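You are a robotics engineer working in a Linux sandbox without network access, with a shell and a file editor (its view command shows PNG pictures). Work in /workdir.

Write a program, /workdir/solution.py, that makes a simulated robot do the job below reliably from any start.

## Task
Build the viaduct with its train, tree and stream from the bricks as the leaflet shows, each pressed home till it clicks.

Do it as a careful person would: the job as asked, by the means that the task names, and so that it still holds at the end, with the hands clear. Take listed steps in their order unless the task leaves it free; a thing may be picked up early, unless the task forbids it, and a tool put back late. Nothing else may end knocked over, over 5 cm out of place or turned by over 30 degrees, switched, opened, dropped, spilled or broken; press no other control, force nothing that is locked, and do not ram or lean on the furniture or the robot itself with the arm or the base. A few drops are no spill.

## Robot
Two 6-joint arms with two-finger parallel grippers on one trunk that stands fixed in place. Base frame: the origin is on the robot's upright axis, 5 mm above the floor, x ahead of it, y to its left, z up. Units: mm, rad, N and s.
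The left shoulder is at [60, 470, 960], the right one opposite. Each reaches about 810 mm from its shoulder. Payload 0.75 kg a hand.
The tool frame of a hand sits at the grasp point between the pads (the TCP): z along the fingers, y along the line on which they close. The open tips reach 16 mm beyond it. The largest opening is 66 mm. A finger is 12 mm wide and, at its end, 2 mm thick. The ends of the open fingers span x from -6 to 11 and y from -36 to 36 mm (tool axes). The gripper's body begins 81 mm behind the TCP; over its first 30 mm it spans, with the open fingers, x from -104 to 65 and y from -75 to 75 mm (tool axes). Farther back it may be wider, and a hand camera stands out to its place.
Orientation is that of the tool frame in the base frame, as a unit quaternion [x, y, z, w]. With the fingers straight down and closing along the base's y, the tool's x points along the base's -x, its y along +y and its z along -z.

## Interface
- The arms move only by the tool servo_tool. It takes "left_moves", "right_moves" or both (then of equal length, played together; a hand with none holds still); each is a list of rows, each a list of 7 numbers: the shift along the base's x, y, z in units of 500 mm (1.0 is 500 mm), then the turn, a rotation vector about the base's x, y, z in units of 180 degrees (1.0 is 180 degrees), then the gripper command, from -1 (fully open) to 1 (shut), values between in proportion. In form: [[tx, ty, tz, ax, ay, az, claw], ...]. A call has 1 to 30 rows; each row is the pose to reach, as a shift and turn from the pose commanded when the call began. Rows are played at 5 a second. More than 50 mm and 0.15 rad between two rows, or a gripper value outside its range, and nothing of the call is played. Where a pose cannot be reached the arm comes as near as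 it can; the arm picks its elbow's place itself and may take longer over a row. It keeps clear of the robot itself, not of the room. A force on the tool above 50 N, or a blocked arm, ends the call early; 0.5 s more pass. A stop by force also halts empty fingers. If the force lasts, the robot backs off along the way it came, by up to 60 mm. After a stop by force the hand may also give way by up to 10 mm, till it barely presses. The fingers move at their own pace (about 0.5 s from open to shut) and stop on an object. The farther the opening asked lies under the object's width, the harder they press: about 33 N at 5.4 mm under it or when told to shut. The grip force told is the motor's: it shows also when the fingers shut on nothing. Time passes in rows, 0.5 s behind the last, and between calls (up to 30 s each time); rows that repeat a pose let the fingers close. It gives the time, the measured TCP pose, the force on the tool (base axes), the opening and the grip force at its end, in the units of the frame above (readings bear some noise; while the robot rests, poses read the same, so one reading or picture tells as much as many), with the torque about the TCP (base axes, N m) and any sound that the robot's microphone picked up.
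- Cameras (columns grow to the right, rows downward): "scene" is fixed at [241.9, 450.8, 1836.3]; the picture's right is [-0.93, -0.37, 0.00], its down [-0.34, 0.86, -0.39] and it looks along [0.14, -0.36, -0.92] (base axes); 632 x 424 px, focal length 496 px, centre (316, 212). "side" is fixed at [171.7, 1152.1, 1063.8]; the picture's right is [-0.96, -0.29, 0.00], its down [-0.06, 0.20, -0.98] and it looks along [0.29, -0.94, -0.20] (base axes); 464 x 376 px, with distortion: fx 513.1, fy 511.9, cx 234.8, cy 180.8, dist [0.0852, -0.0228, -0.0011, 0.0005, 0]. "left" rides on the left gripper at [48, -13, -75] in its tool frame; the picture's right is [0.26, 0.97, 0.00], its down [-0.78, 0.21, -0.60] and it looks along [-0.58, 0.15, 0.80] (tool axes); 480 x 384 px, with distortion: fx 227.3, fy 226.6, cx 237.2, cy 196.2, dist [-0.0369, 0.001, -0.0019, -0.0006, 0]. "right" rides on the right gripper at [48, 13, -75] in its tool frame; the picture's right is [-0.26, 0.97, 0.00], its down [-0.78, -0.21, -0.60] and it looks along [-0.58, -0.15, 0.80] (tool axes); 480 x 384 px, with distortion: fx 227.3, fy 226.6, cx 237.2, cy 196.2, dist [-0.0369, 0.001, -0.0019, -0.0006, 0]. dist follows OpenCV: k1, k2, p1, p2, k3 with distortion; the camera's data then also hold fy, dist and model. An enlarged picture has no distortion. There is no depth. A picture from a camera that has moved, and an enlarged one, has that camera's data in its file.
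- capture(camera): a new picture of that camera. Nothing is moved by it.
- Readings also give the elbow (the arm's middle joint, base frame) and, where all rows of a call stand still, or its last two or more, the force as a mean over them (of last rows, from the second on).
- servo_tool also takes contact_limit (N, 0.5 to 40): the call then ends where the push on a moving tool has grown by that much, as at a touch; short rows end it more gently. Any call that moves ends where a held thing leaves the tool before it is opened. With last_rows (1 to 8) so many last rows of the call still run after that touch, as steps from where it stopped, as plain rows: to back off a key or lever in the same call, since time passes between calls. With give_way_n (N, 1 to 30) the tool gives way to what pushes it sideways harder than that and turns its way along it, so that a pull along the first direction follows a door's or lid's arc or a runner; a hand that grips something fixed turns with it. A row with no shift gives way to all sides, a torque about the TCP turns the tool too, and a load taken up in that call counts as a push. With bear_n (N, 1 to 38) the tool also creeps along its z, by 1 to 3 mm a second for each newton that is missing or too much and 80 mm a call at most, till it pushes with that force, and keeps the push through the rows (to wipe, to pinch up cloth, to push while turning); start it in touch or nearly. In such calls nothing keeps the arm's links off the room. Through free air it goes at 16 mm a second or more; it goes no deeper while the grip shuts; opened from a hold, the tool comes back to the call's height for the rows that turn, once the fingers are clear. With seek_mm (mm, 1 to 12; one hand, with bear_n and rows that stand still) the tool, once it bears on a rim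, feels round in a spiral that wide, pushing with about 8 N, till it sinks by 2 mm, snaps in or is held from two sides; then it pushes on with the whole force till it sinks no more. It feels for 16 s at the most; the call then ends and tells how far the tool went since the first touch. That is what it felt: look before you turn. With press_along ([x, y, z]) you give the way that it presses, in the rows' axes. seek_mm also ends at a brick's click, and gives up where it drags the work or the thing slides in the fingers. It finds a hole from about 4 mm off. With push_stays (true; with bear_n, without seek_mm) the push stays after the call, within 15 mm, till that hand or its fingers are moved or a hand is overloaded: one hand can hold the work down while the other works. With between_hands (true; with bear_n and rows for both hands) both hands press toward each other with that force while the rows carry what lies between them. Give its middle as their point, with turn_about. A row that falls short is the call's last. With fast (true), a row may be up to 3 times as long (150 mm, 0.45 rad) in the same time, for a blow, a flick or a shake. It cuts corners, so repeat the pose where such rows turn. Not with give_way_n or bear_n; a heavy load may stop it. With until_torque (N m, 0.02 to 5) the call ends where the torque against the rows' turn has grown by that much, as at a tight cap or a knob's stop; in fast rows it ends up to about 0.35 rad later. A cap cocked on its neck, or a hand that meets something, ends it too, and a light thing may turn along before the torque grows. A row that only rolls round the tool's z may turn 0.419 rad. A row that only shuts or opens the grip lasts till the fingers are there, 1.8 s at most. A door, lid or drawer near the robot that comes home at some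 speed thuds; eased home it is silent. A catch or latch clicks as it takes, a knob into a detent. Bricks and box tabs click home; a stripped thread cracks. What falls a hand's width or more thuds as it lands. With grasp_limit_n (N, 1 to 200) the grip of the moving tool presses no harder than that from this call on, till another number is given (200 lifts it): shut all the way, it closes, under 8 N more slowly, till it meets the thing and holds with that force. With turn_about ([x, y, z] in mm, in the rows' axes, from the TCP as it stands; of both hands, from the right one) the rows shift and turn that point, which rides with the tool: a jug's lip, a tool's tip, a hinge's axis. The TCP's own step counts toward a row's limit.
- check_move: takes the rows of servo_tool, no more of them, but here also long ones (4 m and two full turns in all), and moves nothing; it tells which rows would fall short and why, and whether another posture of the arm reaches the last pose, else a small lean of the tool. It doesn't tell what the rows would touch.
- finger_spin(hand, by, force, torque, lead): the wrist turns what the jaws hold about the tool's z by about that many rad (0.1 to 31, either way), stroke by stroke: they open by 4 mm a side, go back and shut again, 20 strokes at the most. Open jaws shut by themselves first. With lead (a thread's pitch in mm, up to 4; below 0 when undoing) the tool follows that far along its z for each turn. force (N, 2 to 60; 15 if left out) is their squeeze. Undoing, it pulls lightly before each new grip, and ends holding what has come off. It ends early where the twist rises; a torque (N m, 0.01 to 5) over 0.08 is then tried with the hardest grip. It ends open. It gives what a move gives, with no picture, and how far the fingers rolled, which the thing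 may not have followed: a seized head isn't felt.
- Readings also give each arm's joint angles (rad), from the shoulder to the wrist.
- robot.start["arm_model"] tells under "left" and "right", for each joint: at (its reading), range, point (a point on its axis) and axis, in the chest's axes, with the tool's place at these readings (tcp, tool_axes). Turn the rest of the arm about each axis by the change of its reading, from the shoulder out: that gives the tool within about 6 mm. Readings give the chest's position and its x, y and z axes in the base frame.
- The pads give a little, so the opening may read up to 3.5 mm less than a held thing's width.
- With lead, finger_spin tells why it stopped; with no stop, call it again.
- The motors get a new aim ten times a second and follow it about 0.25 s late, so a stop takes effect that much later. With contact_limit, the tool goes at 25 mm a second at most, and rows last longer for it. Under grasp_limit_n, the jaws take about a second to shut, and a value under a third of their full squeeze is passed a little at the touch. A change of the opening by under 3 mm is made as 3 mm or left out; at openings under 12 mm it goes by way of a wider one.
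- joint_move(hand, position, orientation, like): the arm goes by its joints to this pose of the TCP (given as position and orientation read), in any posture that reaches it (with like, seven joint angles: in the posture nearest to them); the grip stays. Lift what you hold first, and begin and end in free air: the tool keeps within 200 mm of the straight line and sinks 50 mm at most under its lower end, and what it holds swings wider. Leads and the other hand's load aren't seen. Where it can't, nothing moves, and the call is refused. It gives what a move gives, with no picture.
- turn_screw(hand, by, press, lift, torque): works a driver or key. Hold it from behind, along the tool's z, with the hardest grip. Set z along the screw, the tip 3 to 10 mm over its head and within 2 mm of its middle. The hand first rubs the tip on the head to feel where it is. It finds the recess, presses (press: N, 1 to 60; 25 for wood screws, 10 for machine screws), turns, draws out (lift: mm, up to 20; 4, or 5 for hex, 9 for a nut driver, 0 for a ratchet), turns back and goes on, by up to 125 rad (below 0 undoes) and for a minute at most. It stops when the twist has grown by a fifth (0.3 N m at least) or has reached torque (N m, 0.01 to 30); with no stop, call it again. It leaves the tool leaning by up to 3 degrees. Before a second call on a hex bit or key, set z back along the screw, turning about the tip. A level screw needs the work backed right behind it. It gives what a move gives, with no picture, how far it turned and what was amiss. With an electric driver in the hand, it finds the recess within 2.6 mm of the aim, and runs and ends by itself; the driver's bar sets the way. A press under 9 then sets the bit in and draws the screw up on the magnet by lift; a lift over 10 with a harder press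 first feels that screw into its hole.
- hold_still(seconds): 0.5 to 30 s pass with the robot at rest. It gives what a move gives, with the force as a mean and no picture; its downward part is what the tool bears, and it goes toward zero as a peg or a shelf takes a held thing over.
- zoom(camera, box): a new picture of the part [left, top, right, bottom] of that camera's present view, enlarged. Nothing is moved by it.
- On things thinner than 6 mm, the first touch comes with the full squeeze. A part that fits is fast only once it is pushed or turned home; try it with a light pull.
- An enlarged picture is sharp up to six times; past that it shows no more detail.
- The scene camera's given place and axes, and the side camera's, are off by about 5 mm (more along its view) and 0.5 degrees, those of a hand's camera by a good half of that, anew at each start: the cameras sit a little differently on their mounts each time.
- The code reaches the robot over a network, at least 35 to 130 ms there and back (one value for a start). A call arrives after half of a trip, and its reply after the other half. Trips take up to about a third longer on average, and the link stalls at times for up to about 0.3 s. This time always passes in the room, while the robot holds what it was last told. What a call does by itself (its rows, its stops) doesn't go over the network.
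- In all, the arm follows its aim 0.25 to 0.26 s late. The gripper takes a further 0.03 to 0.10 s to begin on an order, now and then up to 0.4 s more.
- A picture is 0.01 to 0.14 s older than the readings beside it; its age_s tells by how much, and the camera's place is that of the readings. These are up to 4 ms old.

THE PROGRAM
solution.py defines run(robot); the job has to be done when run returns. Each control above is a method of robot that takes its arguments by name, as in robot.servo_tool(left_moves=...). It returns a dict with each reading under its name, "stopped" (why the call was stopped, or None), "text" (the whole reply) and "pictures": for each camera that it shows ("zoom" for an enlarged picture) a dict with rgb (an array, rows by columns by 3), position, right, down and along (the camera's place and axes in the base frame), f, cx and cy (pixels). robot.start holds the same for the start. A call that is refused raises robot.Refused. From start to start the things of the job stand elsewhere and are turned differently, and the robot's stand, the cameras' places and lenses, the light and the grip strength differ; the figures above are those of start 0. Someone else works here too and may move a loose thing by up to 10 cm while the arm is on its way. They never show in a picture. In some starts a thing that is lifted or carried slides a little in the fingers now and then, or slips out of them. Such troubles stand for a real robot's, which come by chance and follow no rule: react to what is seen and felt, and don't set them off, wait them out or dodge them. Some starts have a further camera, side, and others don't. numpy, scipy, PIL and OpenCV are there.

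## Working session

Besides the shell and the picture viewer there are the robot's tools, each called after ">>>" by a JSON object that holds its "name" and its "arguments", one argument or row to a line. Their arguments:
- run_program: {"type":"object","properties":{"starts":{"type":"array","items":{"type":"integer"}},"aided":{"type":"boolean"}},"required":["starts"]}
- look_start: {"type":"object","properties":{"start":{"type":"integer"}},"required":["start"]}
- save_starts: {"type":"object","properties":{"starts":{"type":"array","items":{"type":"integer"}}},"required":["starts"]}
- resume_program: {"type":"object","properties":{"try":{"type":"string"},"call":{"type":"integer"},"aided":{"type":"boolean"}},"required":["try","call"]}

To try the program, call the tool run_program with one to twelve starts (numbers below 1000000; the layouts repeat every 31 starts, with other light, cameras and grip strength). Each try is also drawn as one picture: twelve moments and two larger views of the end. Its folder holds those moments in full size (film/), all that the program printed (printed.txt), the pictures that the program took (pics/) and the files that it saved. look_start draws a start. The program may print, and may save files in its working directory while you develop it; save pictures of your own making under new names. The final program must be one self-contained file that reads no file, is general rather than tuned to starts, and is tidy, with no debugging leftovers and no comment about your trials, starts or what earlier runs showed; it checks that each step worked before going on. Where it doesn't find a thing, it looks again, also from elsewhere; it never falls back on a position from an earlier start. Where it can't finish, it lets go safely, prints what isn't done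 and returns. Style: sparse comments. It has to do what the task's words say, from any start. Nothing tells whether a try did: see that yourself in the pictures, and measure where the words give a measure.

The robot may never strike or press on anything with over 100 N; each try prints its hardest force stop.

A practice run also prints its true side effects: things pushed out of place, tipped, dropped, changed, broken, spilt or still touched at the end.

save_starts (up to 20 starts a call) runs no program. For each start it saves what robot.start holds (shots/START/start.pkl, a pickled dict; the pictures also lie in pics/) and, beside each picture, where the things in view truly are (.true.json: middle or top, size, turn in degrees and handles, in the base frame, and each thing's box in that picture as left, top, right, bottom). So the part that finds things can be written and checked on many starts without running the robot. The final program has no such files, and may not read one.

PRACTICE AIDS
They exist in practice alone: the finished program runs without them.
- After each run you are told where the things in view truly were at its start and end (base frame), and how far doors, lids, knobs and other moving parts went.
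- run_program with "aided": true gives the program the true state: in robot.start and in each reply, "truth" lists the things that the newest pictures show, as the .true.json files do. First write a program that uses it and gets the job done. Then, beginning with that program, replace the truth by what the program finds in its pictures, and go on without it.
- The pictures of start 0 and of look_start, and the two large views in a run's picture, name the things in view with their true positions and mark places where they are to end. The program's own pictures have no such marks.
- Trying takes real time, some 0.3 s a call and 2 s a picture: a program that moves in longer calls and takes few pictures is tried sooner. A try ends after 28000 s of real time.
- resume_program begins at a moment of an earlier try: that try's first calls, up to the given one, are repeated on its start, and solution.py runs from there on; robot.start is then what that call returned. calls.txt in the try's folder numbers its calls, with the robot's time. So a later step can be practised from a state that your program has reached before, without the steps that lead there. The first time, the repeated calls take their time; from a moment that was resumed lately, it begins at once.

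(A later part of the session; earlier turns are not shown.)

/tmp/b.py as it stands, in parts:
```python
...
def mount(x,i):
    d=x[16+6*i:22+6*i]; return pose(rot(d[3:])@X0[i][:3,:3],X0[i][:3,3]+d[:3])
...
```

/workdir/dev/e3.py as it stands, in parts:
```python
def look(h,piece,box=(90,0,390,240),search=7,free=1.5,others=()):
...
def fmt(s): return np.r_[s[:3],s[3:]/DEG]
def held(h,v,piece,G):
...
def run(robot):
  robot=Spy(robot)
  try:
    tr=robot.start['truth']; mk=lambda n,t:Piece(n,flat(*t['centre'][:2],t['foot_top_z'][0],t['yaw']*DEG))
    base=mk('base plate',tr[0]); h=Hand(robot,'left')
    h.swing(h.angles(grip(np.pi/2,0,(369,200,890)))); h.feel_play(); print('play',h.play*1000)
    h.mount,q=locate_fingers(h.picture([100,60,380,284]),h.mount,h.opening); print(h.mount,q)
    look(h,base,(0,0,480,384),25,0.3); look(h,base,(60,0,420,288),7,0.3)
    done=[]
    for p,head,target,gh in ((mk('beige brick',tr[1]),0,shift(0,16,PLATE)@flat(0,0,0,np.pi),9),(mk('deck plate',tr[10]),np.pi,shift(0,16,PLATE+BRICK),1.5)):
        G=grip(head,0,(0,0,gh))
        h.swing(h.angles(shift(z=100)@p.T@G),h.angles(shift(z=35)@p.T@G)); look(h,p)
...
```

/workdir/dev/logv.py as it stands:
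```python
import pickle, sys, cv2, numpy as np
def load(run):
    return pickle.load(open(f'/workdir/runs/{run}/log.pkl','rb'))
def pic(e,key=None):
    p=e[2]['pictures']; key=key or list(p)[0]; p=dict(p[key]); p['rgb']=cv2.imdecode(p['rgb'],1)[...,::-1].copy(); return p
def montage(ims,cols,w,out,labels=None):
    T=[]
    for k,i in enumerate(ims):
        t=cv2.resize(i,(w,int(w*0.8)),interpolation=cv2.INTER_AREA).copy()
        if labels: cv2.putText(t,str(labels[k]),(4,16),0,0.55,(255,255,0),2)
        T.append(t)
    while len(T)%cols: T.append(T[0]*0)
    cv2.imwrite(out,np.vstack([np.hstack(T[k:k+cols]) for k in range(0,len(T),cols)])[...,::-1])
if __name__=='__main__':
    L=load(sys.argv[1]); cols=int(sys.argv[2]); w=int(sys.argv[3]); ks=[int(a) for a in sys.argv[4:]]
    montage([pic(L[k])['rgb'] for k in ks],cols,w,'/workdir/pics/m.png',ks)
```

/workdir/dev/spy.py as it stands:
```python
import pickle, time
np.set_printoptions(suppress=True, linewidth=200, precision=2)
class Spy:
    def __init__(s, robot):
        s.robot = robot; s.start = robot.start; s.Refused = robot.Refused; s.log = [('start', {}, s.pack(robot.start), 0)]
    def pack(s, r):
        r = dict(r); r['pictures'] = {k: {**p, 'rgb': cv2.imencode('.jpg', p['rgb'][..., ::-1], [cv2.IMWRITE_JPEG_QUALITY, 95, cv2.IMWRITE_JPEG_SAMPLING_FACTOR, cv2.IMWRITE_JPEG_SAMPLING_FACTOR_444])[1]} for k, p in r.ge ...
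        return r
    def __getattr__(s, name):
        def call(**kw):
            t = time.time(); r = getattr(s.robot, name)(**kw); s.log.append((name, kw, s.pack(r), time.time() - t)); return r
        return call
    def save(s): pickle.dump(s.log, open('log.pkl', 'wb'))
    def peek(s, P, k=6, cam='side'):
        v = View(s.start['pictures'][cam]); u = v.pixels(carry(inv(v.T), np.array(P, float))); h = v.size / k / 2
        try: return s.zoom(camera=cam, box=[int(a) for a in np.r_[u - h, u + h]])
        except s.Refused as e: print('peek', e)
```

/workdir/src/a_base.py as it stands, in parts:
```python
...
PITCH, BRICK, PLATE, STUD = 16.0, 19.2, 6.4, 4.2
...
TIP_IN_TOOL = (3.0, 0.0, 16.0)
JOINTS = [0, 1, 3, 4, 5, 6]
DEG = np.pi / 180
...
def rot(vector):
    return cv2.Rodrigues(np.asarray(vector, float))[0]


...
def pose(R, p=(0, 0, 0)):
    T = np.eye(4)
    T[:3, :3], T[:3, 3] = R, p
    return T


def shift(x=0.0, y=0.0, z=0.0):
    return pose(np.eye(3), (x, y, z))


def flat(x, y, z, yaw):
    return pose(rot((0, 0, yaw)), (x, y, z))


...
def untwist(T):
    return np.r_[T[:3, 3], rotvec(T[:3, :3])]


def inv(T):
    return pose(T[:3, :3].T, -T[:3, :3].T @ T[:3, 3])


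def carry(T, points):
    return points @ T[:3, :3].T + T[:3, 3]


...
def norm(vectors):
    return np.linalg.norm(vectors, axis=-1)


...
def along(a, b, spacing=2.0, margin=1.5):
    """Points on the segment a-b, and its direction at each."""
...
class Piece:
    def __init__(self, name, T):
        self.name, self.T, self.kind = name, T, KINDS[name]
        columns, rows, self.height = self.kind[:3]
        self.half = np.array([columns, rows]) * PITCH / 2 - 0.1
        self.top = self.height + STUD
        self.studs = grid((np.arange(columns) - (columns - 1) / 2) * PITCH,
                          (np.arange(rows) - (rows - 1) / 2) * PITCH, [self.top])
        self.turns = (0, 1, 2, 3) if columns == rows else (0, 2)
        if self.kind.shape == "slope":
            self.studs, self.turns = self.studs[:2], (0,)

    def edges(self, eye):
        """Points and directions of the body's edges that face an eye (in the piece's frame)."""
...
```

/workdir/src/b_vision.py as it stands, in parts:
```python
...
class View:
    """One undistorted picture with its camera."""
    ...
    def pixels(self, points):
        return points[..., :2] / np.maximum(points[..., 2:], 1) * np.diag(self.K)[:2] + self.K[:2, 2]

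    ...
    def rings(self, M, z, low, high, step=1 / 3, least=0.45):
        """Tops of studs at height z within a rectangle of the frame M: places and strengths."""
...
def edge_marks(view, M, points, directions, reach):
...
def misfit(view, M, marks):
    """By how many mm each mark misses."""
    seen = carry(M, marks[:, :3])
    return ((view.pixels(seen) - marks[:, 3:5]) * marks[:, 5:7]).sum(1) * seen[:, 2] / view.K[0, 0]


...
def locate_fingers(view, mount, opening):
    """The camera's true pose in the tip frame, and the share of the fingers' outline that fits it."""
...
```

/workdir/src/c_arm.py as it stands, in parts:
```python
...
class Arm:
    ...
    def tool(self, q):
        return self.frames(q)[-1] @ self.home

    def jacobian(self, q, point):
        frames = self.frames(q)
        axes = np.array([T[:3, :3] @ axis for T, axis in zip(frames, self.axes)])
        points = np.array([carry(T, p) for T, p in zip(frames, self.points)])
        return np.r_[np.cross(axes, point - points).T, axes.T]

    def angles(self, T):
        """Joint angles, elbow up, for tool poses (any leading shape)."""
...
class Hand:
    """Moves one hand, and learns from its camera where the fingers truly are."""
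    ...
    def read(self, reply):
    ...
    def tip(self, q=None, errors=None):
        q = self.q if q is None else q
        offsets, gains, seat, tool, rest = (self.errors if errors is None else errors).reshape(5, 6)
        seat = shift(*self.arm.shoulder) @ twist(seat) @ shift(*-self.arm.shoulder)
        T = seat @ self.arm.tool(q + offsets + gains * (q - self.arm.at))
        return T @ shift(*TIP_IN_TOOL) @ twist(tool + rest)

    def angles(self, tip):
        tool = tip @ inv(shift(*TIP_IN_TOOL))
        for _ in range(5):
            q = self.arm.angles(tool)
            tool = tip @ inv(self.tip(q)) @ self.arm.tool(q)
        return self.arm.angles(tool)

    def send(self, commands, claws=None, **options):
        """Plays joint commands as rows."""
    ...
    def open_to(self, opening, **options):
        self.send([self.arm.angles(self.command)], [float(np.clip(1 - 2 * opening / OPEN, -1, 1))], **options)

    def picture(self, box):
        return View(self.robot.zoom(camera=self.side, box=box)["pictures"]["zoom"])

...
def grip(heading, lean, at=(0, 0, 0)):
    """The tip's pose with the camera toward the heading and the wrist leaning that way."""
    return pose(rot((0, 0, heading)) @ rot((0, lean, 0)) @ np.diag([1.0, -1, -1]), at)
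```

View /workdir/pics/m.png

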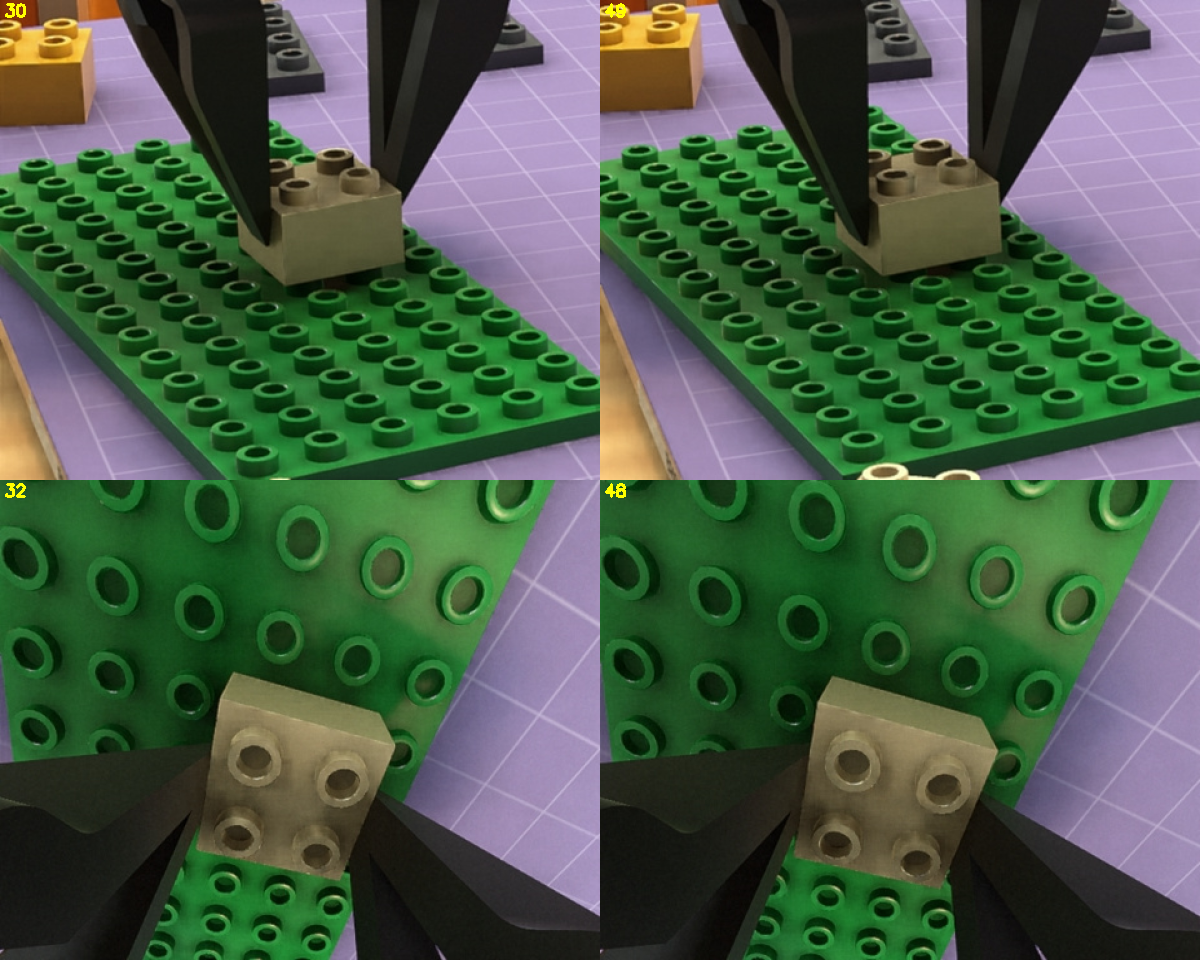

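```bash
cd /workdir && sed -n 25,36p runs/006_start3/calls.txt | cut -c1-200; cat > dev/e4.py <<'EOF'
def show(r):
    t=r['text'].split('\n')
    print(r['time_s'],r['left_position'],r['left_contact_force'],r['left_gripper_width'],r['stopped'],[x for x in t if not x.startswith(('left','right','chest','time_s'))],[k for k in r if not k.startswith(('left','right','chest'))])
def run(robot):
  import os
  print(os.getcwd(), os.path.exists('/workdir/runs/006_start3/log.pkl'), list(robot.start))
  robot=Spy(robot)
  try:
    t=time.time()
    r=robot.servo_tool(left_moves=[[0,0,0,0,0,0,1]]*2,bear_n=22,seek_mm=3); show(r); print(time.time()-t)
    robot.zoom(camera='left',box=[90,0,390,240])
    robot.zoom(camera='side',box=[200,170,320,266])
    r=robot.servo_tool(left_moves=[[0,0,0,0,0,0,1]]*2); show(r)
    r=robot.servo_tool(left_moves=[[0,0,0,0,0,0,-0.3]]); show(r)
    robot.zoom(camera='left',box=[90,0,390,240])
    r=robot.servo_tool(left_moves=[[0,0,0.04,0,0,0,-0.3]]); show(r)
    robot.zoom(camera='left',box=[90,0,390,240])
  finally: robot.save()
EOF
cat src/a_base.py src/b_vision.py src/c_arm.py dev/spy.py dev/e4.py > solution.py
python3 -c "
import sys; sys.path.insert(0,'dev')
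from logv import *
L=load('006_start3')
print(L[30][1])"
```

```text
25 22.8 s zoom
26 23.7 s servo_tool
27 24.4 s servo_tool
28 25.2 s servo_tool
29 26.0 s servo_tool
30 26.1 s zoom
31 27.1 s servo_tool
32 27.1 s zoom
33 28.2 s servo_tool
34 28.2 s zoom
35 29.3 s servo_tool
36 29.4 s zoom
{'camera': 'side', 'box': [116, 178, 193, 241]}
```

>>> {"name": "resume_program", "arguments": {
  "try": "006_start3",
  "call": 29,
  "aided": true
}}

```text
start 3: the program ran to its end; ended at 32 s after 8 calls; force stops 0; side effects: none; picture: runs/007_start3/film.png
truly, at the start (base frame, mm): green base plate middle [369.0, 164.0, 750.0], turned -90.0 degrees; beige two-by-two brick middle [483.0, 264.0, 756.0], turned 83.0 degrees; beige two-by-two brick middle [318.0, 3.0, 756.0], turned -42.0 degrees; beige two-by-two brick middle [559.0, -224.0, 756.0], turned 138.0 degrees; grey two-by-two brick middle [503.0, -7.0, 756.0], turned -98.0 degrees; grey two-by-two brick middle [281.0, -201.0, 756.0], turned -154.0 degrees; grey two-by-two brick middle [569.0, 83.0, 756.0], turned -121.0 degrees; beige two-by-six arch brick middle [566.0, -156.0, 756.0], turned 160.0 degrees; beige two-by-six arch brick middle [324.0, -111.0, 756.0], turned 74.0 degrees; dark grey two-by-four building plate middle [497.0, 340.0, 750.0], turned 84.0 degrees; dark grey two-by-four building plate middle [434.0, 349.0, 750.0], turned -102.0 degrees; dark grey two-by-four building plate middle [544.0, 246.0, 750.0], turned -126.0 degrees; black two-by-four brick middle [437.0, -31.0, 756.0], turned -81.0 degrees; yellow two-by-three brick middle [359.0, 345.0, 756.0], turned 157.0 degrees; red two-by-two brick middle [359.0, -251.0, 756.0], turned 58.0 degrees; red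 two-by-two sloped brick middle [623.0, 321.0, 756.0], turned 77.0 degrees
truly, at the end (base frame, mm): green base plate middle [373.0, 160.0, 750.0], turned -90.0 degrees; beige two-by-two brick middle [390.0, 160.0, 763.0], turned 91.0 degrees; beige two-by-two brick middle [318.0, 3.0, 756.0], turned -42.0 degrees; beige two-by-two brick middle [559.0, -224.0, 756.0], turned 138.0 degrees; grey two-by-two brick middle [503.0, -7.0, 756.0], turned -98.0 degrees; grey two-by-two brick middle [281.0, -201.0, 756.0], turned -154.0 degrees; grey two-by-two brick middle [569.0, 83.0, 756.0], turned -121.0 degrees; beige two-by-six arch brick middle [566.0, -156.0, 756.0], turned 160.0 degrees; beige two-by-six arch brick middle [324.0, -111.0, 756.0], turned 74.0 degrees; dark grey two-by-four building plate middle [497.0, 340.0, 750.0], turned 84.0 degrees; dark grey two-by-four building plate middle [434.0, 349.0, 750.0], turned -102.0 degrees; dark grey two-by-four building plate middle [544.0, 246.0, 750.0], turned -126.0 degrees; black two-by-four brick middle [437.0, -31.0, 756.0], turned -81.0 degrees; yellow two-by-three brick middle [359.0, 345.0, 756.0], turned 157.0 degrees; red two-by-two brick middle [359.0, -251.0, 756.0], turned 58.0 degrees; red two-by-two sloped brick middle [623.0, 321.0, 756.0], turned 77.0 degrees
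/workdir/runs/007_start3 True ['stopped', 'text', 'time_s', 'left_position', 'left_orientation', 'left_contact_force', 'left_torque', 'left_gripper_width', 'left_finger_force', 'left_joint angles', 'left_elbow', 'right_position', 'right_orientation', 'right_contact_force', 'right_torque', 'right_gripper_width', 'right_finger_force', 'right_joint angles', 'right_elbow', "left joints allow a turn about the tool's z of", 'chest position', 'chest axes', 'truth', 'pictures', 'arm_model']
29.0 [387.9, 150.9, 775.7] [0.5, -1.2, 5.9] 30.3 stopped in row 2 (left hand): it sank and bears again, or is held from two sides; the commanded pose is now the measured one ['the left tool went since the first touch: [4.0, -3.6, -2.7]', 'heard: click', 'stopped in row 2 (left hand): it sank and bears again, or is held from two sides; the commanded pose is now the measured one'] ['stopped', 'text', 'time_s', 'the left tool went since the first touch', 'heard', 'stopped in row 2 (left hand)', 'truth', 'pictures']
14.706995010375977
30.1 [387.9, 150.9, 775.7] [1.7, -0.5, 5.8] 30.3 None [] ['stopped', 'text', 'time_s', 'truth', 'pictures']
31.1 [388.4, 150.1, 775.3] [2.9, -1.0, -0.2] 42.5 None [] ['stopped', 'text', 'time_s', 'truth', 'pictures']
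31.9 [386.2, 152.4, 788.4] [2.9, -2.5, -2.4] 42.5 None [] ['stopped', 'text', 'time_s', 'truth', 'pictures']
```

```bash
cd /workdir && python3 dev/logv.py 007_start3 2 600 2 3 6 8
```

```text
(no output)
```

View /workdir/pics/m.png

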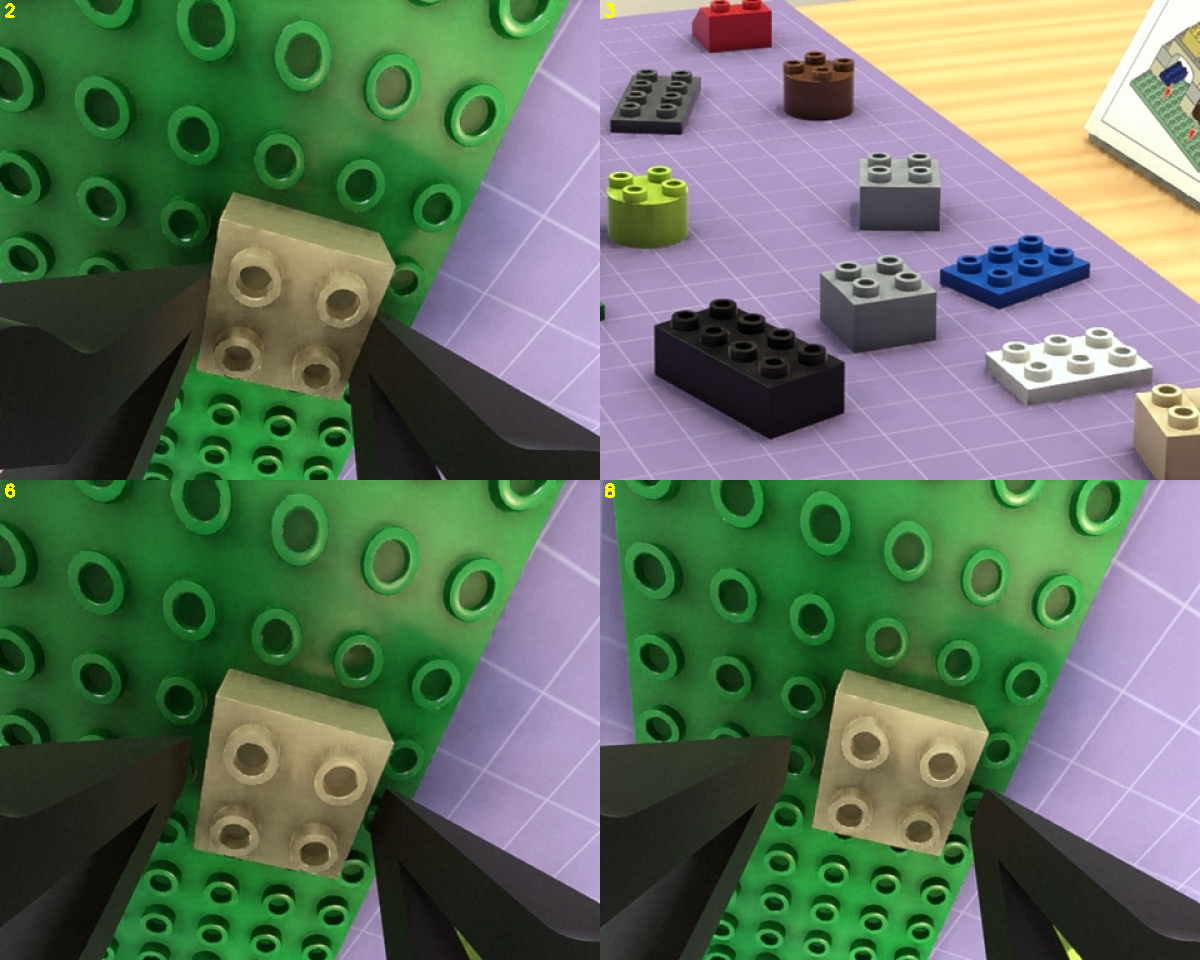

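```bash
cd /workdir && cat > dev/replay.py <<'EOF'
import sys; sys.path.insert(0,'/workdir/dev')
from logv import *
class Done(Exception): pass
def unpack(r):
    r=dict(r); r['pictures']={k:{**p,'rgb':cv2.imdecode(p['rgb'],1)[...,::-1].copy()} for k,p in r.get('pictures',{}).items()}; return r
class Replay:
    class Refused(Exception): pass
    def __init__(s,log,stop=None):
        s.full=log; s.start=unpack(log[0][2]); s.k=0; s.stop=stop or len(log)-1
    def __getattr__(s,name):
        def call(**kw):
            if s.k>=s.stop: raise Done()
            s.k+=1; e=s.full[s.k]
            if e[0]!=name: raise Done(f'diverged at {s.k}: {e[0]} vs {name}')
            return unpack(e[2])
        return call
EOF
cat > /tmp/t1.py <<'EOF'
import sys; sys.path.insert(0,'/workdir/dev')
from replay import *
exec(open('/workdir/src/a_base.py').read()+open('/workdir/src/b_vision.py').read()+open('/workdir/src/c_arm.py').read()+open('/workdir/dev/spy.py').read()+open('/workdir/dev/e3.py').read())
L=load('006_start3'); L7=load('007_start3')
class R:
    start=unpack(L[0][2]); log=[]
    def zoom(s,**k): return s.cur
r=R(); h=Hand(r,'left'); tr=r.start['truth']
mk=lambda n,t:Piece(n,flat(*t['centre'][:2],t['foot_top_z'][0],t['yaw']*DEG))
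base=mk('base plate',tr[0])
h.read(L[3][2]); r.cur=unpack(L[4][2]); h.mount,q=locate_fingers(h.picture(0),h.mount,h.opening)
r.cur=unpack(L[5][2]); look(h,base,(0,),25,.3)
h.read(L[20][2]); r.cur=unpack(L[21][2]); look(h,base,(0,))
h.read(L[24][2]); r.cur=unpack(L[25][2]); look(h,base,(0,))
base.T=shift(4,-4)@base.T
p=Piece('beige brick',None); target=shift(0,16,PLATE)
out=[]
for a,b in ((1,2),(5,6),(7,8)):
    p.T=base.T@target
    h.read(L7[a][2]); r.cur=unpack(L7[b][2]); v,M=look(h,base,(0,),others=[p])
    G=held(h,v,p,h.mount@M@target)
    R_,st=v.rings(M@target,p.top,-p.half-8,p.half+8); print(R_,st)
    out.append((v,M))
    im=cv2.resize(v.rgb,None,fx=4,fy=4,interpolation=cv2.INTER_CUBIC)
    Mb=M@target
    P,D=p.edges(inv(Mb)[:3,3])
    an=np.arange(0,360,15)*DEG
    P=np.vstack([P]+[s+np.c_[np.cos(an),np.sin(an),0*an]*rr-(0,0,dz) for s in p.studs for rr,dz in ((4.7,0),(3.1,0),(4.7,STUD))])
    for u in v.pixels(carry(Mb,P)): cv2.circle(im,tuple(((u+.5)*4-.5).round().astype(int)),1,(255,0,0),-1)
    c=(v.pixels(carry(Mb,np.array([0,0,19.])))*4).astype(int)
    if b==6: cv2.imwrite('/workdir/pics/m.png',im[c[1]-450:c[1]+400,c[0]-450:c[0]+450,::-1])
pickle.dump([(v.__dict__,M) for v,M in out],open('/tmp/seated.pkl','wb'))
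print(v.rgb.shape)
EOF
python3 /tmp/t1.py
```

```text
-1 look base plate 84 res 0.061 [10.91 -2.54  2.03  0.8  -2.11 -1.05] moved [-0.   -0.01 -0.    0.   -0.   -0.01]
-1 look base plate 24 res 0.017 [-0.71  1.48 -0.67 -0.07  0.    0.08] moved [-0.43  0.86 -0.   -0.   -0.    0.05]
-1 look base plate 17 res 0.025 [-0.21 -0.29 -0.17 -0.    0.01  0.06] moved [-0.14 -0.17 -0.   -0.    0.    0.05]
-1 look base plate 14 res 0.029 [-0.    1.19  0.14 -0.01 -0.01  0.29] moved [-0.04  0.79  0.   -0.   -0.    0.27]
  held 3 [ 1.47  0.03 -0.74 -0.12 -2.54  0.2 ] [ 0.36  0.09 -0.28  0.06 -0.26  0.07] res 0.058 0.034 63
[[-14.48 -20.07  23.4 ]
 [ -8.03  -7.98  23.4 ]
 [  8.21  -7.85  23.4 ]
 [  8.13   7.97  23.4 ]] [0.53 0.85 0.84 0.77]
-1 look base plate 16 res 0.024 [ 0.11 -0.21  0.07 -0.02 -0.05 -0.06] moved [ 0.06 -0.13  0.   -0.   -0.   -0.05]
  held 4 [ 0.4   0.08 -0.14  0.02 -0.57  0.02] [ 0.35  0.1  -0.28  0.01 -0.16  0.05] res 0.023 0.028 83
[[-7.97 -7.96 23.4 ]
 [ 8.16 -7.89 23.4 ]
 [-7.89  8.03 23.4 ]
 [ 8.1   8.03 23.4 ]
 [22.61 16.65 23.4 ]] [0.9  0.88 1.   0.84 0.47]
-1 look base plate 23 res 0.024 [ 0.01  0.32 -0.02  0.02 -0.01 -0.01] moved [ 0.01  0.26 -0.    0.   -0.   -0.01]
  held 4 [ 0.23 -0.02  0.06 -0.1  -0.49  0.11] [ 0.32  0.04 -0.33 -0.07 -0.17  0.05] res 0.04 0.032 93
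[[-14.78 -21.78  23.4 ]
 [ -7.96  -8.01  23.4 ]
 [  8.14  -7.93  23.4 ]
 [ -7.99   8.01  23.4 ]
 [  8.08   8.04  23.4 ]
 [-13.18  18.02  23.4 ]] [0.51 0.95 0.85 0.96 0.83 0.46]
(384, 480, 3)
```

View /workdir/pics/m.png

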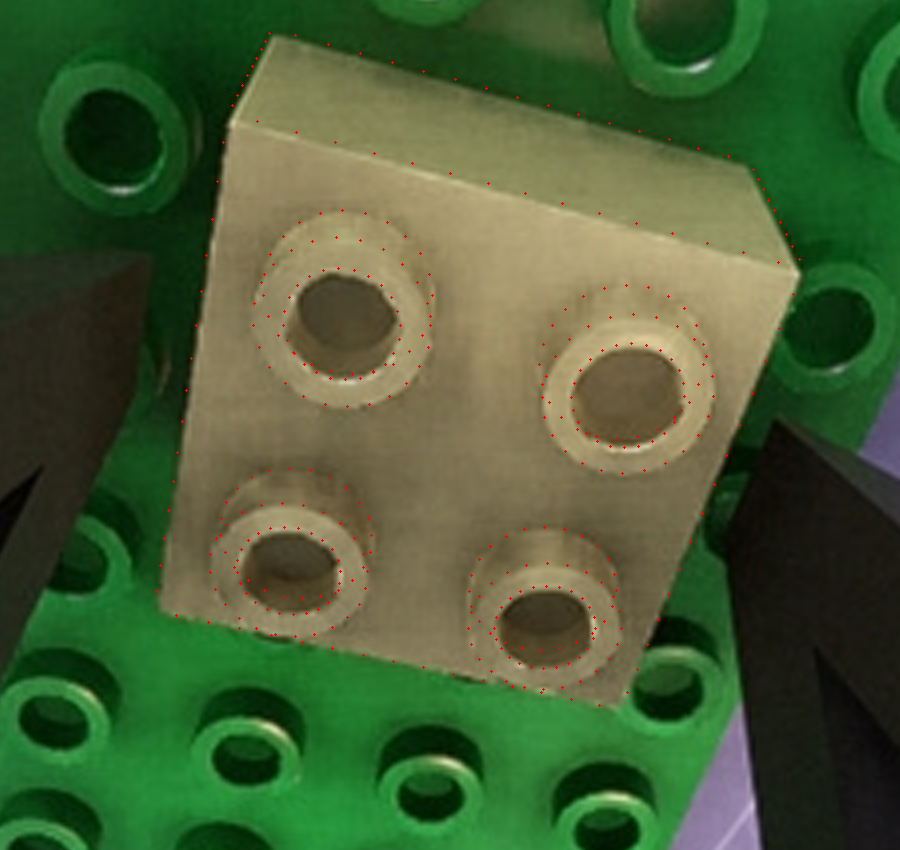

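```bash
cd /workdir && df -h . | tail -1; ls runs/007_start3/pics | head -5; du -sh runs/006_start3; for s in 4.4 4.5 4.6; do sed -i "s/^PITCH, BRICK, PLATE, STUD = .*/PITCH, BRICK, PLATE, STUD = 16.0, 19.2, 6.4, $s/" src/a_base.py; echo $s; python3 /tmp/t1.py | grep held; done
```

```text
/dev/vda        252G  1.7G   80G   3% /
037_zoom.json
037_zoom.png
038_zoom.json
038_zoom.png
041_zoom.json
21M	runs/006_start3
4.4
  held 3 [ 1.47  0.03 -0.73 -0.12 -2.54  0.2 ] [ 0.38  0.09 -0.18  0.06 -0.28  0.07] res 0.056 0.034 62
  held 4 [ 0.4   0.08 -0.14  0.02 -0.57  0.02] [ 0.38  0.12 -0.19  0.06 -0.22  0.07] res 0.022 0.038 82
  held 4 [ 0.24 -0.02  0.06 -0.1  -0.49  0.11] [ 0.35  0.05 -0.22 -0.02 -0.26  0.07] res 0.032 0.04 83
4.5
  held 3 [ 1.48  0.03 -0.73 -0.12 -2.53  0.2 ] [ 0.4   0.1  -0.15  0.06 -0.28  0.07] res 0.066 0.03 62
  held 4 [ 0.4   0.08 -0.14  0.02 -0.57  0.02] [ 0.39  0.13 -0.14  0.09 -0.26  0.08] res 0.035 0.038 82
  held 4 [ 0.24 -0.02  0.06 -0.09 -0.49  0.11] [ 0.36  0.06 -0.16  0.   -0.29  0.08] res 0.045 0.038 83
4.6
  held 3 [ 1.48  0.03 -0.73 -0.12 -2.54  0.2 ] [ 0.41  0.1  -0.11  0.08 -0.29  0.07] res 0.068 0.028 63
  held 4 [ 0.4   0.08 -0.14  0.02 -0.57  0.02] [ 0.4   0.13 -0.07  0.11 -0.28  0.08] res 0.056 0.041 82
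  held 4 [ 0.24 -0.02  0.06 -0.09 -0.49  0.11] [ 0.37  0.07 -0.1   0.03 -0.32  0.08] res 0.057 0.041 83
```

```bash
cd /workdir && cat > /tmp/t2.py <<'EOF'
import sys,pickle
exec(open('/workdir/src/a_base.py').read()+open('/workdir/src/b_vision.py').read())
np.set_printoptions(suppress=True,precision=2,linewidth=200)
for d,M in pickle.load(open('/tmp/seated.pkl','rb')):
    v=View.__new__(View); v.__dict__=d
    Mb=M@shift(0,16,PLATE+STUD)   # z=0 at plate's stud tops
    print('eye',inv(Mb)[:3,3])
    for S in (4.0,4.5):
        a=15.9;z0=-S;z1=19.2-S; o=[]
        for n,A,B in (('near-bottom',(-a,-a,z0),(-a,a,z0)),('near-top',(-a,-a,z1),(-a,a,z1)),('far-top',(a,a,z1),(a,-a,z1)),('y-',(a,-a,z1),(-a,-a,z1)),('y+',(-a,a,z1),(a,a,z1))):
            P,D=along(A,B); m=edge_marks(v,Mb,P,D,0.8); o.append('%s %.2f'%(n,np.median(misfit(v,Mb,m))))
        print(S,o)
EOF
python3 /tmp/t2.py
```

```text
eye [-38.66  -8.97  90.44]
4.0 ['near-bottom -0.21', 'near-top -0.12', 'far-top -0.05', 'y- -0.22', 'y+ -0.13']
4.5 ['near-bottom -0.34', 'near-top -0.26', 'far-top 0.24', 'y- -0.17', 'y+ 0.03']
eye [-38.31  -8.58  89.85]
4.0 ['near-bottom -0.22', 'near-top -0.17', 'far-top -0.06', 'y- -0.14', 'y+ -0.05']
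4.5 ['near-bottom -0.35', 'near-top -0.32', 'far-top 0.24', 'y- -0.08', 'y+ 0.11']
eye [-39.92 -10.22 103.16]
4.0 ['near-bottom -0.19', 'near-top -0.15', 'far-top -0.07', 'y- -0.07', 'y+ -0.08']
4.5 ['near-bottom -0.32', 'near-top -0.29', 'far-top 0.19', 'y- -0.04', 'y+ 0.07']
```

```bash
cd /workdir && sed -i "s/^PITCH, BRICK, PLATE, STUD = .*/PITCH, BRICK, PLATE, STUD = 16.0, 19.2, 6.4, 4.0/; s|PITCH / 2 - 0.1|PITCH / 2 - 0.2|" src/a_base.py && python3 /tmp/t1.py | grep held
python3 - <<'EOF'
s=open('/workdir/dev/e3.py').read()
open('/workdir/dev/e3lib.py','w').write(s[:s.index('def run(')])
EOF
cat > dev/e5.py <<'EOF'
def restore(robot,n):
    L=pickle.load(open('/workdir/runs/006_start3/log.pkl','rb'))
    def unpack(r):
        r=dict(r); r['pictures']={k:{**p,'rgb':cv2.imdecode(p['rgb'],1)[...,::-1].copy()} for k,p in r.get('pictures',{}).items()}; return r
    class R:
        start=unpack(L[0][2]); log=[]
        def zoom(s,**k): return s.cur
    r=R(); h=Hand(r,'left'); tr=r.start['truth']
    base=Piece('base plate',flat(*tr[0]['centre'][:2],tr[0]['foot_top_z'][0],tr[0]['yaw']*DEG))
    for e in L[1:n+1]:
        if e[0]=='servo_tool':
            row=np.array(e[1]['left_moves'][-1]); h.command=pose(rot(row[3:6]*np.pi)@h.command[:3,:3],h.command[:3,3]+row[:3]*500); h.claw=row[6]
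    h.read(L[3][2]); r.cur=unpack(L[4][2]); h.mount,q=locate_fingers(h.picture(0),h.mount,h.opening)
    r.cur=unpack(L[5][2]); look(h,base,(0,),25,.3)
    h.read(L[20][2]); r.cur=unpack(L[21][2]); look(h,base,(0,))
    h.read(L[24][2]); r.cur=unpack(L[25][2]); look(h,base,(0,))
    h.robot=robot; h.read(robot.start); h.play=np.array([2,12.5,6,4.5,2,3])*1e-3
    return h,base
def run(robot):
  robot=Spy(robot)
  try:
    h,base=restore(robot,29); target=shift(0,16,PLATE)@flat(0,0,0,np.pi)
    p=Piece('beige brick',shift(z=5)@base.T@target); st={'hold':inv(h.tip())@p.T}
    def rel():
        p.T=h.tip()@st['hold']; v,M=look(h,base,others=[p]); st['hold']=held(h,v,p,st['hold'])
        e=untwist(inv(M@target)@inv(h.mount)@st['hold']); print('   REL',fmt(e)); return e
    e=rel()
    c0=h.arm.angles(h.command); J=h.arm.jacobian(h.q,(h.arm.tool(h.q)@shift(*TIP_IN_TOOL))[:3,3])
    F=4
    for k in range(14):
        d=(base.T@target)[:3,:3]@np.r_[-e[:2],0]
        if norm(e[:2])<0.45 or e[2]<3.3: F+=2.5
        else: c0=c0+np.linalg.solve(J,np.r_[d,0,0,0])
        h.send([c0-J[2]*F/230e3])
        print('press',F,h.force,h.reply['stopped'],h.reply.get('heard'),(h.arm.angles(h.command)-h.q)*1000,robot.log[-1][3])
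        e=rel()
        if h.reply.get('heard'): break
    h.send([c0]); print(h.force,robot.log[-1][3]); rel()
    h.open_to(44); print(h.force,robot.log[-1][3]); 
    h.send([c0]); print(h.force,robot.log[-1][3])
  finally: robot.save()
EOF
cat src/a_base.py src/b_vision.py src/c_arm.py dev/spy.py dev/e3lib.py dev/e5.py > solution.py
```

```text
  held 3 [ 1.45  0.05 -0.65 -0.06 -2.7   0.36] [ 0.16  0.05  0.01  0.06 -0.33  0.1 ] res 0.066 0.032 63
  held 4 [ 0.5   0.09 -0.21 -0.   -0.69 -0.03] [ 0.14  0.06 -0.   -0.01 -0.1   0.02] res 0.04 0.028 82
  held 4 [ 0.32  0.03  0.07 -0.04 -0.65  0.1 ] [ 0.1  -0.02  0.03 -0.14 -0.1   0.03] res 0.031 0.031 93
```

>>> {"name": "resume_program", "arguments": {
  "try": "006_start3",
  "call": 29,
  "aided": true
}}

```text
start 3: the program ran to its end; ended at 42 s after 33 calls; force stops 0; side effects: none; picture: runs/008_start3/film.png
truly, at the start (base frame, mm): green base plate middle [369.0, 164.0, 750.0], turned -90.0 degrees; beige two-by-two brick middle [483.0, 264.0, 756.0], turned 83.0 degrees; beige two-by-two brick middle [318.0, 3.0, 756.0], turned -42.0 degrees; beige two-by-two brick middle [559.0, -224.0, 756.0], turned 138.0 degrees; grey two-by-two brick middle [503.0, -7.0, 756.0], turned -98.0 degrees; grey two-by-two brick middle [281.0, -201.0, 756.0], turned -154.0 degrees; grey two-by-two brick middle [569.0, 83.0, 756.0], turned -121.0 degrees; beige two-by-six arch brick middle [566.0, -156.0, 756.0], turned 160.0 degrees; beige two-by-six arch brick middle [324.0, -111.0, 756.0], turned 74.0 degrees; dark grey two-by-four building plate middle [497.0, 340.0, 750.0], turned 84.0 degrees; dark grey two-by-four building plate middle [434.0, 349.0, 750.0], turned -102.0 degrees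; dark grey two-by-four building plate middle [544.0, 246.0, 750.0], turned -126.0 degrees; black two-by-four brick middle [437.0, -31.0, 756.0], turned -81.0 degrees; yellow two-by-three brick middle [359.0, 345.0, 756.0], turned 157.0 degrees; red two-by-two brick middle [359.0, -251.0, 756.0], turned 58.0 degrees; red two-by-two sloped brick middle [623.0, 321.0, 756.0], turned 77.0 degrees
truly, at the end (base frame, mm): green base plate middle [383.0, 154.0, 750.0], turned -90.0 degrees; beige two-by-two brick middle [399.0, 156.0, 767.0], turned 91.0 degrees; beige two-by-two brick middle [318.0, 3.0, 756.0], turned -42.0 degrees; beige two-by-two brick middle [559.0, -224.0, 756.0], turned 138.0 degrees; grey two-by-two brick middle [503.0, -7.0, 756.0], turned -98.0 degrees; grey two-by-two brick middle [281.0, -201.0, 756.0], turned -154.0 degrees; grey two-by-two brick middle [569.0, 83.0, 756.0], turned -121.0 degrees; beige two-by-six arch brick middle [566.0, -156.0, 756.0], turned 160.0 degrees; beige two-by-six arch brick middle [324.0, -111.0, 756.0], turned 74.0 degrees; dark grey two-by-four building plate middle [497.0, 340.0, 750.0], turned 84.0 degrees; dark grey two-by-four building plate middle [434.0, 349.0, 750.0], turned -102.0 degrees; dark grey two-by-four building plate middle [544.0, 246.0, 750.0], turned -126.0 degrees; black two-by-four brick middle [437.0, -31.0, 756.0], turned -81.0 degrees; yellow two-by-three brick middle [359.0, 345.0, 756.0], turned 157.0 degrees; red two-by-two brick middle [359.0, -252.0, 756.0], turned 58.0 degrees; red two-by-two sloped brick middle [623.0, 321.0, 756.0], turned 77.0 degrees
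[  2.78  17.72  -0.04 -28.25 -26.09  26.91] 3.1073594093322754
19 look base plate 15 res 0.033 [ 0.63  0.94  0.11 -0.   -0.01  0.03] moved [ 0.55  0.84  0.   -0.   -0.    0.02]
  held 3 [-1.29  0.04 -0.61  0.13  2.55  0.31] [ 0.   -0.    0.   -0.    0.    0.01] res 0.063 0.03 63
   REL [ 0.75  1.25  4.14 -0.19  0.27  0.19]
press 6.5 [-5.8  4.6  9.8] None None [  2.59  18.8   -1.32 -28.08 -23.22  26.25] 2.954500198364258
21 look base plate 16 res 0.037 [ 1.01  1.43  0.19  0.   -0.02  0.02] moved [ 0.89  1.28  0.    0.   -0.    0.02]
  held 3 [-1.29 -0.03 -0.58 -0.03  2.54  0.3 ] [ 0.01  0.01  0.03  0.02 -0.01 -0.01] res 0.066 0.03 63
   REL [ 0.77  1.25  4.18 -0.28  0.33  0.19]
press 6.5 [-4.9  4.3 10.2] None None [  1.94  18.5   -1.25 -28.09 -23.87  25.6 ] 3.1456027030944824
23 look base plate 14 res 0.031 [ 0.79  0.89 -0.02 -0.01  0.01  0.  ] moved [ 0.72  0.81 -0.   -0.    0.    0.01]
  held 3 [-1.33 -0.06 -0.64 -0.12  2.6   0.36] [ 0.   -0.01  0.01 -0.04 -0.    0.01] res 0.072 0.029 63
   REL [ 0.74  1.23  4.15 -0.29  0.32  0.2 ]
press 6.5 [-5.8  5.3 10.8] None None [  1.56  18.64  -1.24 -28.   -23.58  24.94] 2.4919397830963135
25 look base plate 15 res 0.030 [ 0.88  1.18  0.01 -0.01 -0.02  0.02] moved [ 0.8   1.07  0.   -0.   -0.    0.02]
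  held 3 [-1.26 -0.02 -0.6  -0.02  2.49  0.3 ] [0.   0.   0.01 0.02 0.02 0.  ] res 0.065 0.032 63
   REL [ 0.73  1.24  4.18 -0.3   0.33  0.19]
press 6.5 [-5.8  5.   9.2] None None [  1.56  17.23   0.01 -28.46 -23.97  25.26] 2.849768877029419
27 look base plate 15 res 0.036 [ 0.81  1.25 -0.29 -0.02  0.02  0.01] moved [ 0.78  1.17 -0.   -0.    0.    0.02]
  held 3 [-1.42 -0.04 -0.68 -0.07  2.74  0.27] [ 0.    0.    0.02  0.01 -0.   -0.02] res 0.08 0.032 63
   REL [ 0.72  1.24  4.12 -0.27  0.35  0.17]
press 6.5 [-5.2  4.2 10.2] None None [  1.65  18.73  -1.33 -28.19 -23.78  24.55] 2.8507277965545654
29 look base plate 14 res 0.032 [ 0.49  1.11  0.16  0.   -0.02  0.05] moved [ 0.44  1.    0.    0.   -0.    0.04]
  held 3 [-1.4  -0.08 -0.69 -0.19  2.7   0.34] [ 0.   -0.01  0.01 -0.04 -0.02  0.02] res 0.08 0.031 63
   REL [ 0.72  1.21  4.2  -0.33  0.3   0.17]
[-2.2  1.5  1. ] 2.7240700721740723
31 look base plate 16 res 0.045 [-0.24  1.12  0.08  0.01  0.04 -0.12] moved [-0.22  1.02  0.    0.    0.   -0.12]
  held 3 [-1.17  0.09 -0.55  0.29  2.29  0.2 ] [ 0.    0.01 -0.02  0.1  -0.02 -0.05] res 0.051 0.035 63
   REL [ 1.67 -0.6   4.15 -0.29  0.42  0.5 ]
[-0.7  1.4  1.6] 2.6015045642852783
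[-0.6  0.9  0.8] 0.9733998775482178
```

```bash
cd /workdir && grep -v held runs/008_start3/printed.txt | head -32 | cut -c1-150
```

```text
-1 look base plate 84 res 0.063 [10.88 -2.54  2.27  0.79 -2.1  -1.05] moved [-0.   -0.01 -0.    0.   -0.   -0.01]
-1 look base plate 24 res 0.026 [-0.73  1.43 -0.75 -0.08 -0.05  0.09] moved [-0.53  0.89 -0.   -0.   -0.    0.07]
-1 look base plate 17 res 0.032 [-0.23 -0.28 -0.12  0.    0.04  0.05] moved [-0.12 -0.18 -0.   -0.    0.    0.04]
1 look base plate 17 res 0.019 [-0.02 -0.01  0.12 -0.01 -0.02 -0.02] moved [-0.01  0.03  0.   -0.   -0.   -0.01]
   REL [ 0.08 -0.08  5.36 -0.03  0.13  0.19]
press 6.5 [-3.9  1.8  6.5] None None [  5.08  17.69   1.31 -25.05 -19.46  26.07] 2.563565254211426
3 look base plate 14 res 0.032 [-0.17  0.11 -0.1  -0.02 -0.02  0.09] moved [-0.15  0.1  -0.   -0.   -0.    0.09]
   REL [ 0.97  0.62  4.28  0.17 -0.08  0.22]
press 6.5 [-3.6  2.1  9. ] None None [  4.92  18.83  -1.01 -27.72 -23.2   28.76] 7.227931499481201
5 look base plate 15 res 0.038 [ 0.24 -0.47 -0.   -0.04  0.    0.1 ] moved [ 0.2  -0.37 -0.   -0.    0.    0.1 ]
   REL [0.9  1.   4.31 0.35 0.04 0.04]
press 6.5 [-4.9  4.1 10.3] None None [  4.52  19.48  -2.89 -27.88 -25.02  28.75] 6.860136270523071
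7 look base plate 15 res 0.032 [ 0.34  0.46  0.06 -0.04 -0.02  0.03] moved [ 0.27  0.39  0.   -0.   -0.    0.03]
   REL [ 0.82  1.21  4.14 -0.13  0.25  0.1 ]
press 6.5 [-3.2  2.5  5.1] None None [  3.92  18.73  -2.32 -27.94 -24.46  28.27] 6.523509979248047
9 look base plate 16 res 0.037 [ 1.12  1.22 -0.12 -0.01 -0.   -0.08] moved [ 0.97  1.06 -0.   -0.    0.   -0.07]
   REL [ 0.8   1.27  4.08 -0.14  0.31  0.15]
press 6.5 [-3.9  4.8  8.4] None None [  3.7   18.62  -1.51 -27.82 -26.13  27.65] 6.430404424667358
11 look base plate 16 res 0.032 [ 0.76  1.2   0.04  0.   -0.01 -0.03] moved [ 0.65  1.03  0.    0.   -0.   -0.03]
   REL [ 0.76  1.28  4.16 -0.13  0.23  0.19]
press 6.5 [-4.7  5.   8.7] None None [  3.62  19.19  -2.7  -28.29 -24.82  26.97] 3.551754951477051
13 look base plate 15 res 0.031 [ 0.78  1.12  0.    0.   -0.03  0.06] moved [ 0.68  0.98  0.    0.   -0.    0.06]
   REL [ 0.75  1.25  4.12 -0.19  0.25  0.21]
press 6.5 [-5.4  4.1  9.9] None None [  3.52  17.17  -0.25 -28.12 -24.71  28.3 ] 3.22015380859375
15 look base plate 16 res 0.033 [ 1.15  1.7  -0.33 -0.03  0.03 -0.07] moved [ 1.05  1.55 -0.   -0.    0.   -0.06]
   REL [ 0.74  1.27  4.09 -0.22  0.3   0.17]
press 6.5 [-5.4  5.2 10.2] None None [  3.    17.21   0.38 -28.04 -25.12  27.58] 3.368638038635254
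17 look base plate 16 res 0.037 [ 1.02  1.23 -0.01 -0.02  0.01  0.01] moved [ 0.91  1.1  -0.   -0.    0.    0.01]
   REL [ 0.75  1.26  4.13 -0.24  0.3   0.17]
press 6.5 [-5.7  4.   8.1] None None [  2.78  17.72  -0.04 -28.25 -26.09  26.91] 3.1073594093322754
19 look base plate 15 res 0.033 [ 0.63  0.94  0.11 -0.   -0.01  0.03] moved [ 0.55  0.84  0.   -0.   -0.    0.02]
   REL [ 0.75  1.25  4.14 -0.19  0.27  0.19]
```

```bash
cd /workdir
cat > dev/e6.py <<'EOF'
def run(robot):
  robot=Spy(robot)
  try:
    h=Hand(robot,'left'); T=grip(np.pi/2,0,(380,160,900))
    h.read(robot.joint_move(hand='left',position=T[:3,3].tolist(),orientation=Rotation.from_matrix(T[:3,:3]).as_quat().tolist())); print(h.reply['text'],robot.log[-1][3])
    h.command=T; c=h.arm.angles(T); rec=[]
    def go(tag,ds):
        nonlocal c
        cs=[c+np.array(d)*1e-3 for d in ds]; h.send(cs); c=cs[-1]
        rec.append((tag,c,np.array(h.reply['left_joint angles'])[JOINTS],h.q,h.reply['left_position'],h.force,h.reply['time_s']))
    u=np.array([1,-1,1,1,-1,1.])
    for k in range(3): go('A',[u*0])
    for k in range(20): go('B+',[u*2])
    for k in range(12): go('B+.5',[u*.5])
    for k in range(24): go('B-',[u*-2])
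    for k in range(8): go('C-',[u*-6])
    for k in range(8): go('D',[np.eye(6)[1]*(-1)**(k+1)*20])
    for k in range(8): go('E',[u*(-1)**k*40*t for t in (.4,.7,.9,.97,1)])
    for k in range(8): go('F',[u*(-1)**k*40])
    for k in range(6):
        go('G0',[u*(-1)**k*60])
        go('G',[np.array([6,20,14,10,10,10])*(-1)**j*(1-j/10) for j in range(11)])
    pickle.dump(rec,open('rec.pkl','wb'))
  finally: robot.save()
EOF
cat src/a_base.py src/b_vision.py src/c_arm.py dev/spy.py dev/e6.py > solution.py
```

```text
(no output)
```

>>> {"name": "run_program", "arguments": {
  "starts": [3],
  "aided": true
}}

```text
start 3: the program ran to its end; ended at 101 s after 104 calls; force stops 0; side effects: none; picture: runs/009_start3/film.png
truly, at the start (base frame, mm): green base plate middle [369.0, 164.0, 750.0], turned -90.0 degrees; beige two-by-two brick middle [483.0, 264.0, 756.0], turned 83.0 degrees; beige two-by-two brick middle [318.0, 3.0, 756.0], turned -42.0 degrees; beige two-by-two brick middle [559.0, -224.0, 756.0], turned 138.0 degrees; grey two-by-two brick middle [503.0, -7.0, 756.0], turned -98.0 degrees; grey two-by-two brick middle [281.0, -201.0, 756.0], turned -154.0 degrees; grey two-by-two brick middle [569.0, 83.0, 756.0], turned -121.0 degrees; beige two-by-six arch brick middle [566.0, -156.0, 756.0], turned 160.0 degrees; beige two-by-six arch brick middle [324.0, -111.0, 756.0], turned 74.0 degrees; dark grey two-by-four building plate middle [497.0, 340.0, 750.0], turned 84.0 degrees; dark grey two-by-four building plate middle [434.0, 349.0, 750.0], turned -102.0 degrees; dark grey two-by-four building plate middle [544.0, 246.0, 750.0], turned -126.0 degrees; black two-by-four brick middle [437.0, -31.0, 756.0],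 turned -81.0 degrees; yellow two-by-three brick middle [359.0, 345.0, 756.0], turned 157.0 degrees; red two-by-two brick middle [359.0, -251.0, 756.0], turned 58.0 degrees; red two-by-two sloped brick middle [623.0, 321.0, 756.0], turned 77.0 degrees
truly, at the end (base frame, mm): green base plate middle [369.0, 164.0, 750.0], turned -90.0 degrees; beige two-by-two brick middle [483.0, 264.0, 756.0], turned 83.0 degrees; beige two-by-two brick middle [318.0, 3.0, 756.0], turned -42.0 degrees; beige two-by-two brick middle [559.0, -224.0, 756.0], turned 138.0 degrees; grey two-by-two brick middle [503.0, -7.0, 756.0], turned -98.0 degrees; grey two-by-two brick middle [281.0, -201.0, 756.0], turned -154.0 degrees; grey two-by-two brick middle [569.0, 83.0, 756.0], turned -121.0 degrees; beige two-by-six arch brick middle [566.0, -156.0, 756.0], turned 160.0 degrees; beige two-by-six arch brick middle [324.0, -111.0, 756.0], turned 74.0 degrees; dark grey two-by-four building plate middle [497.0, 340.0, 750.0], turned 84.0 degrees; dark grey two-by-four building plate middle [434.0, 349.0, 750.0], turned -102.0 degrees; dark grey two-by-four building plate middle [544.0, 246.0, 750.0], turned -126.0 degrees; black two-by-four brick middle [437.0, -31.0, 756.0], turned -81.0 degrees; yellow two-by-three brick middle [359.0, 345.0, 756.0], turned 157.0 degrees; red two-by-two brick middle [359.0, -251.0, 756.0], turned 58.0 degrees; red two-by-two sloped brick middle [623.0, 321.0, 756.0], turned 77.0 degrees
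time_s: 1.9
left_position: [379.8, 161.1, 898.1]
left_orientation: [0.705, 0.71, 0.002, -0.003]
left_contact_force: [1.1, -1.1, 2.5]
left_torque: [0.11, 0.11, 0.06]
left_gripper_width: 65.9
left_finger_force: 0.0
left_joint angles: [0.77, 0.391, 0.0, 1.58, -0.003, 1.178, -0.794]
left_elbow: [182.0, 352.0, 1215.0]
right_position: [375.2, -180.5, 980.2]
right_orientation: [-0.003, 1.0, -0.005, -0.006]
right_contact_force: [0.1, 0.5, -1.0]
right_torque: [0.05, 0.05, 0.0]
right_gripper_width: 65.9
right_finger_force: 0.1
right_joint angles: [0.744, 0.265, 0.0, 1.487, 0.0, 1.407, 0.737]
right_elbow: [159.9, -378.0, 1234.0]
chest position: [0.1, -0.0, 960.2]
chest axes: [[1.0, 0.0, 0.0], [0.0, 1.0, 0.0], [0.0, 0.0, 1.0]] 1.6555466651916504
```

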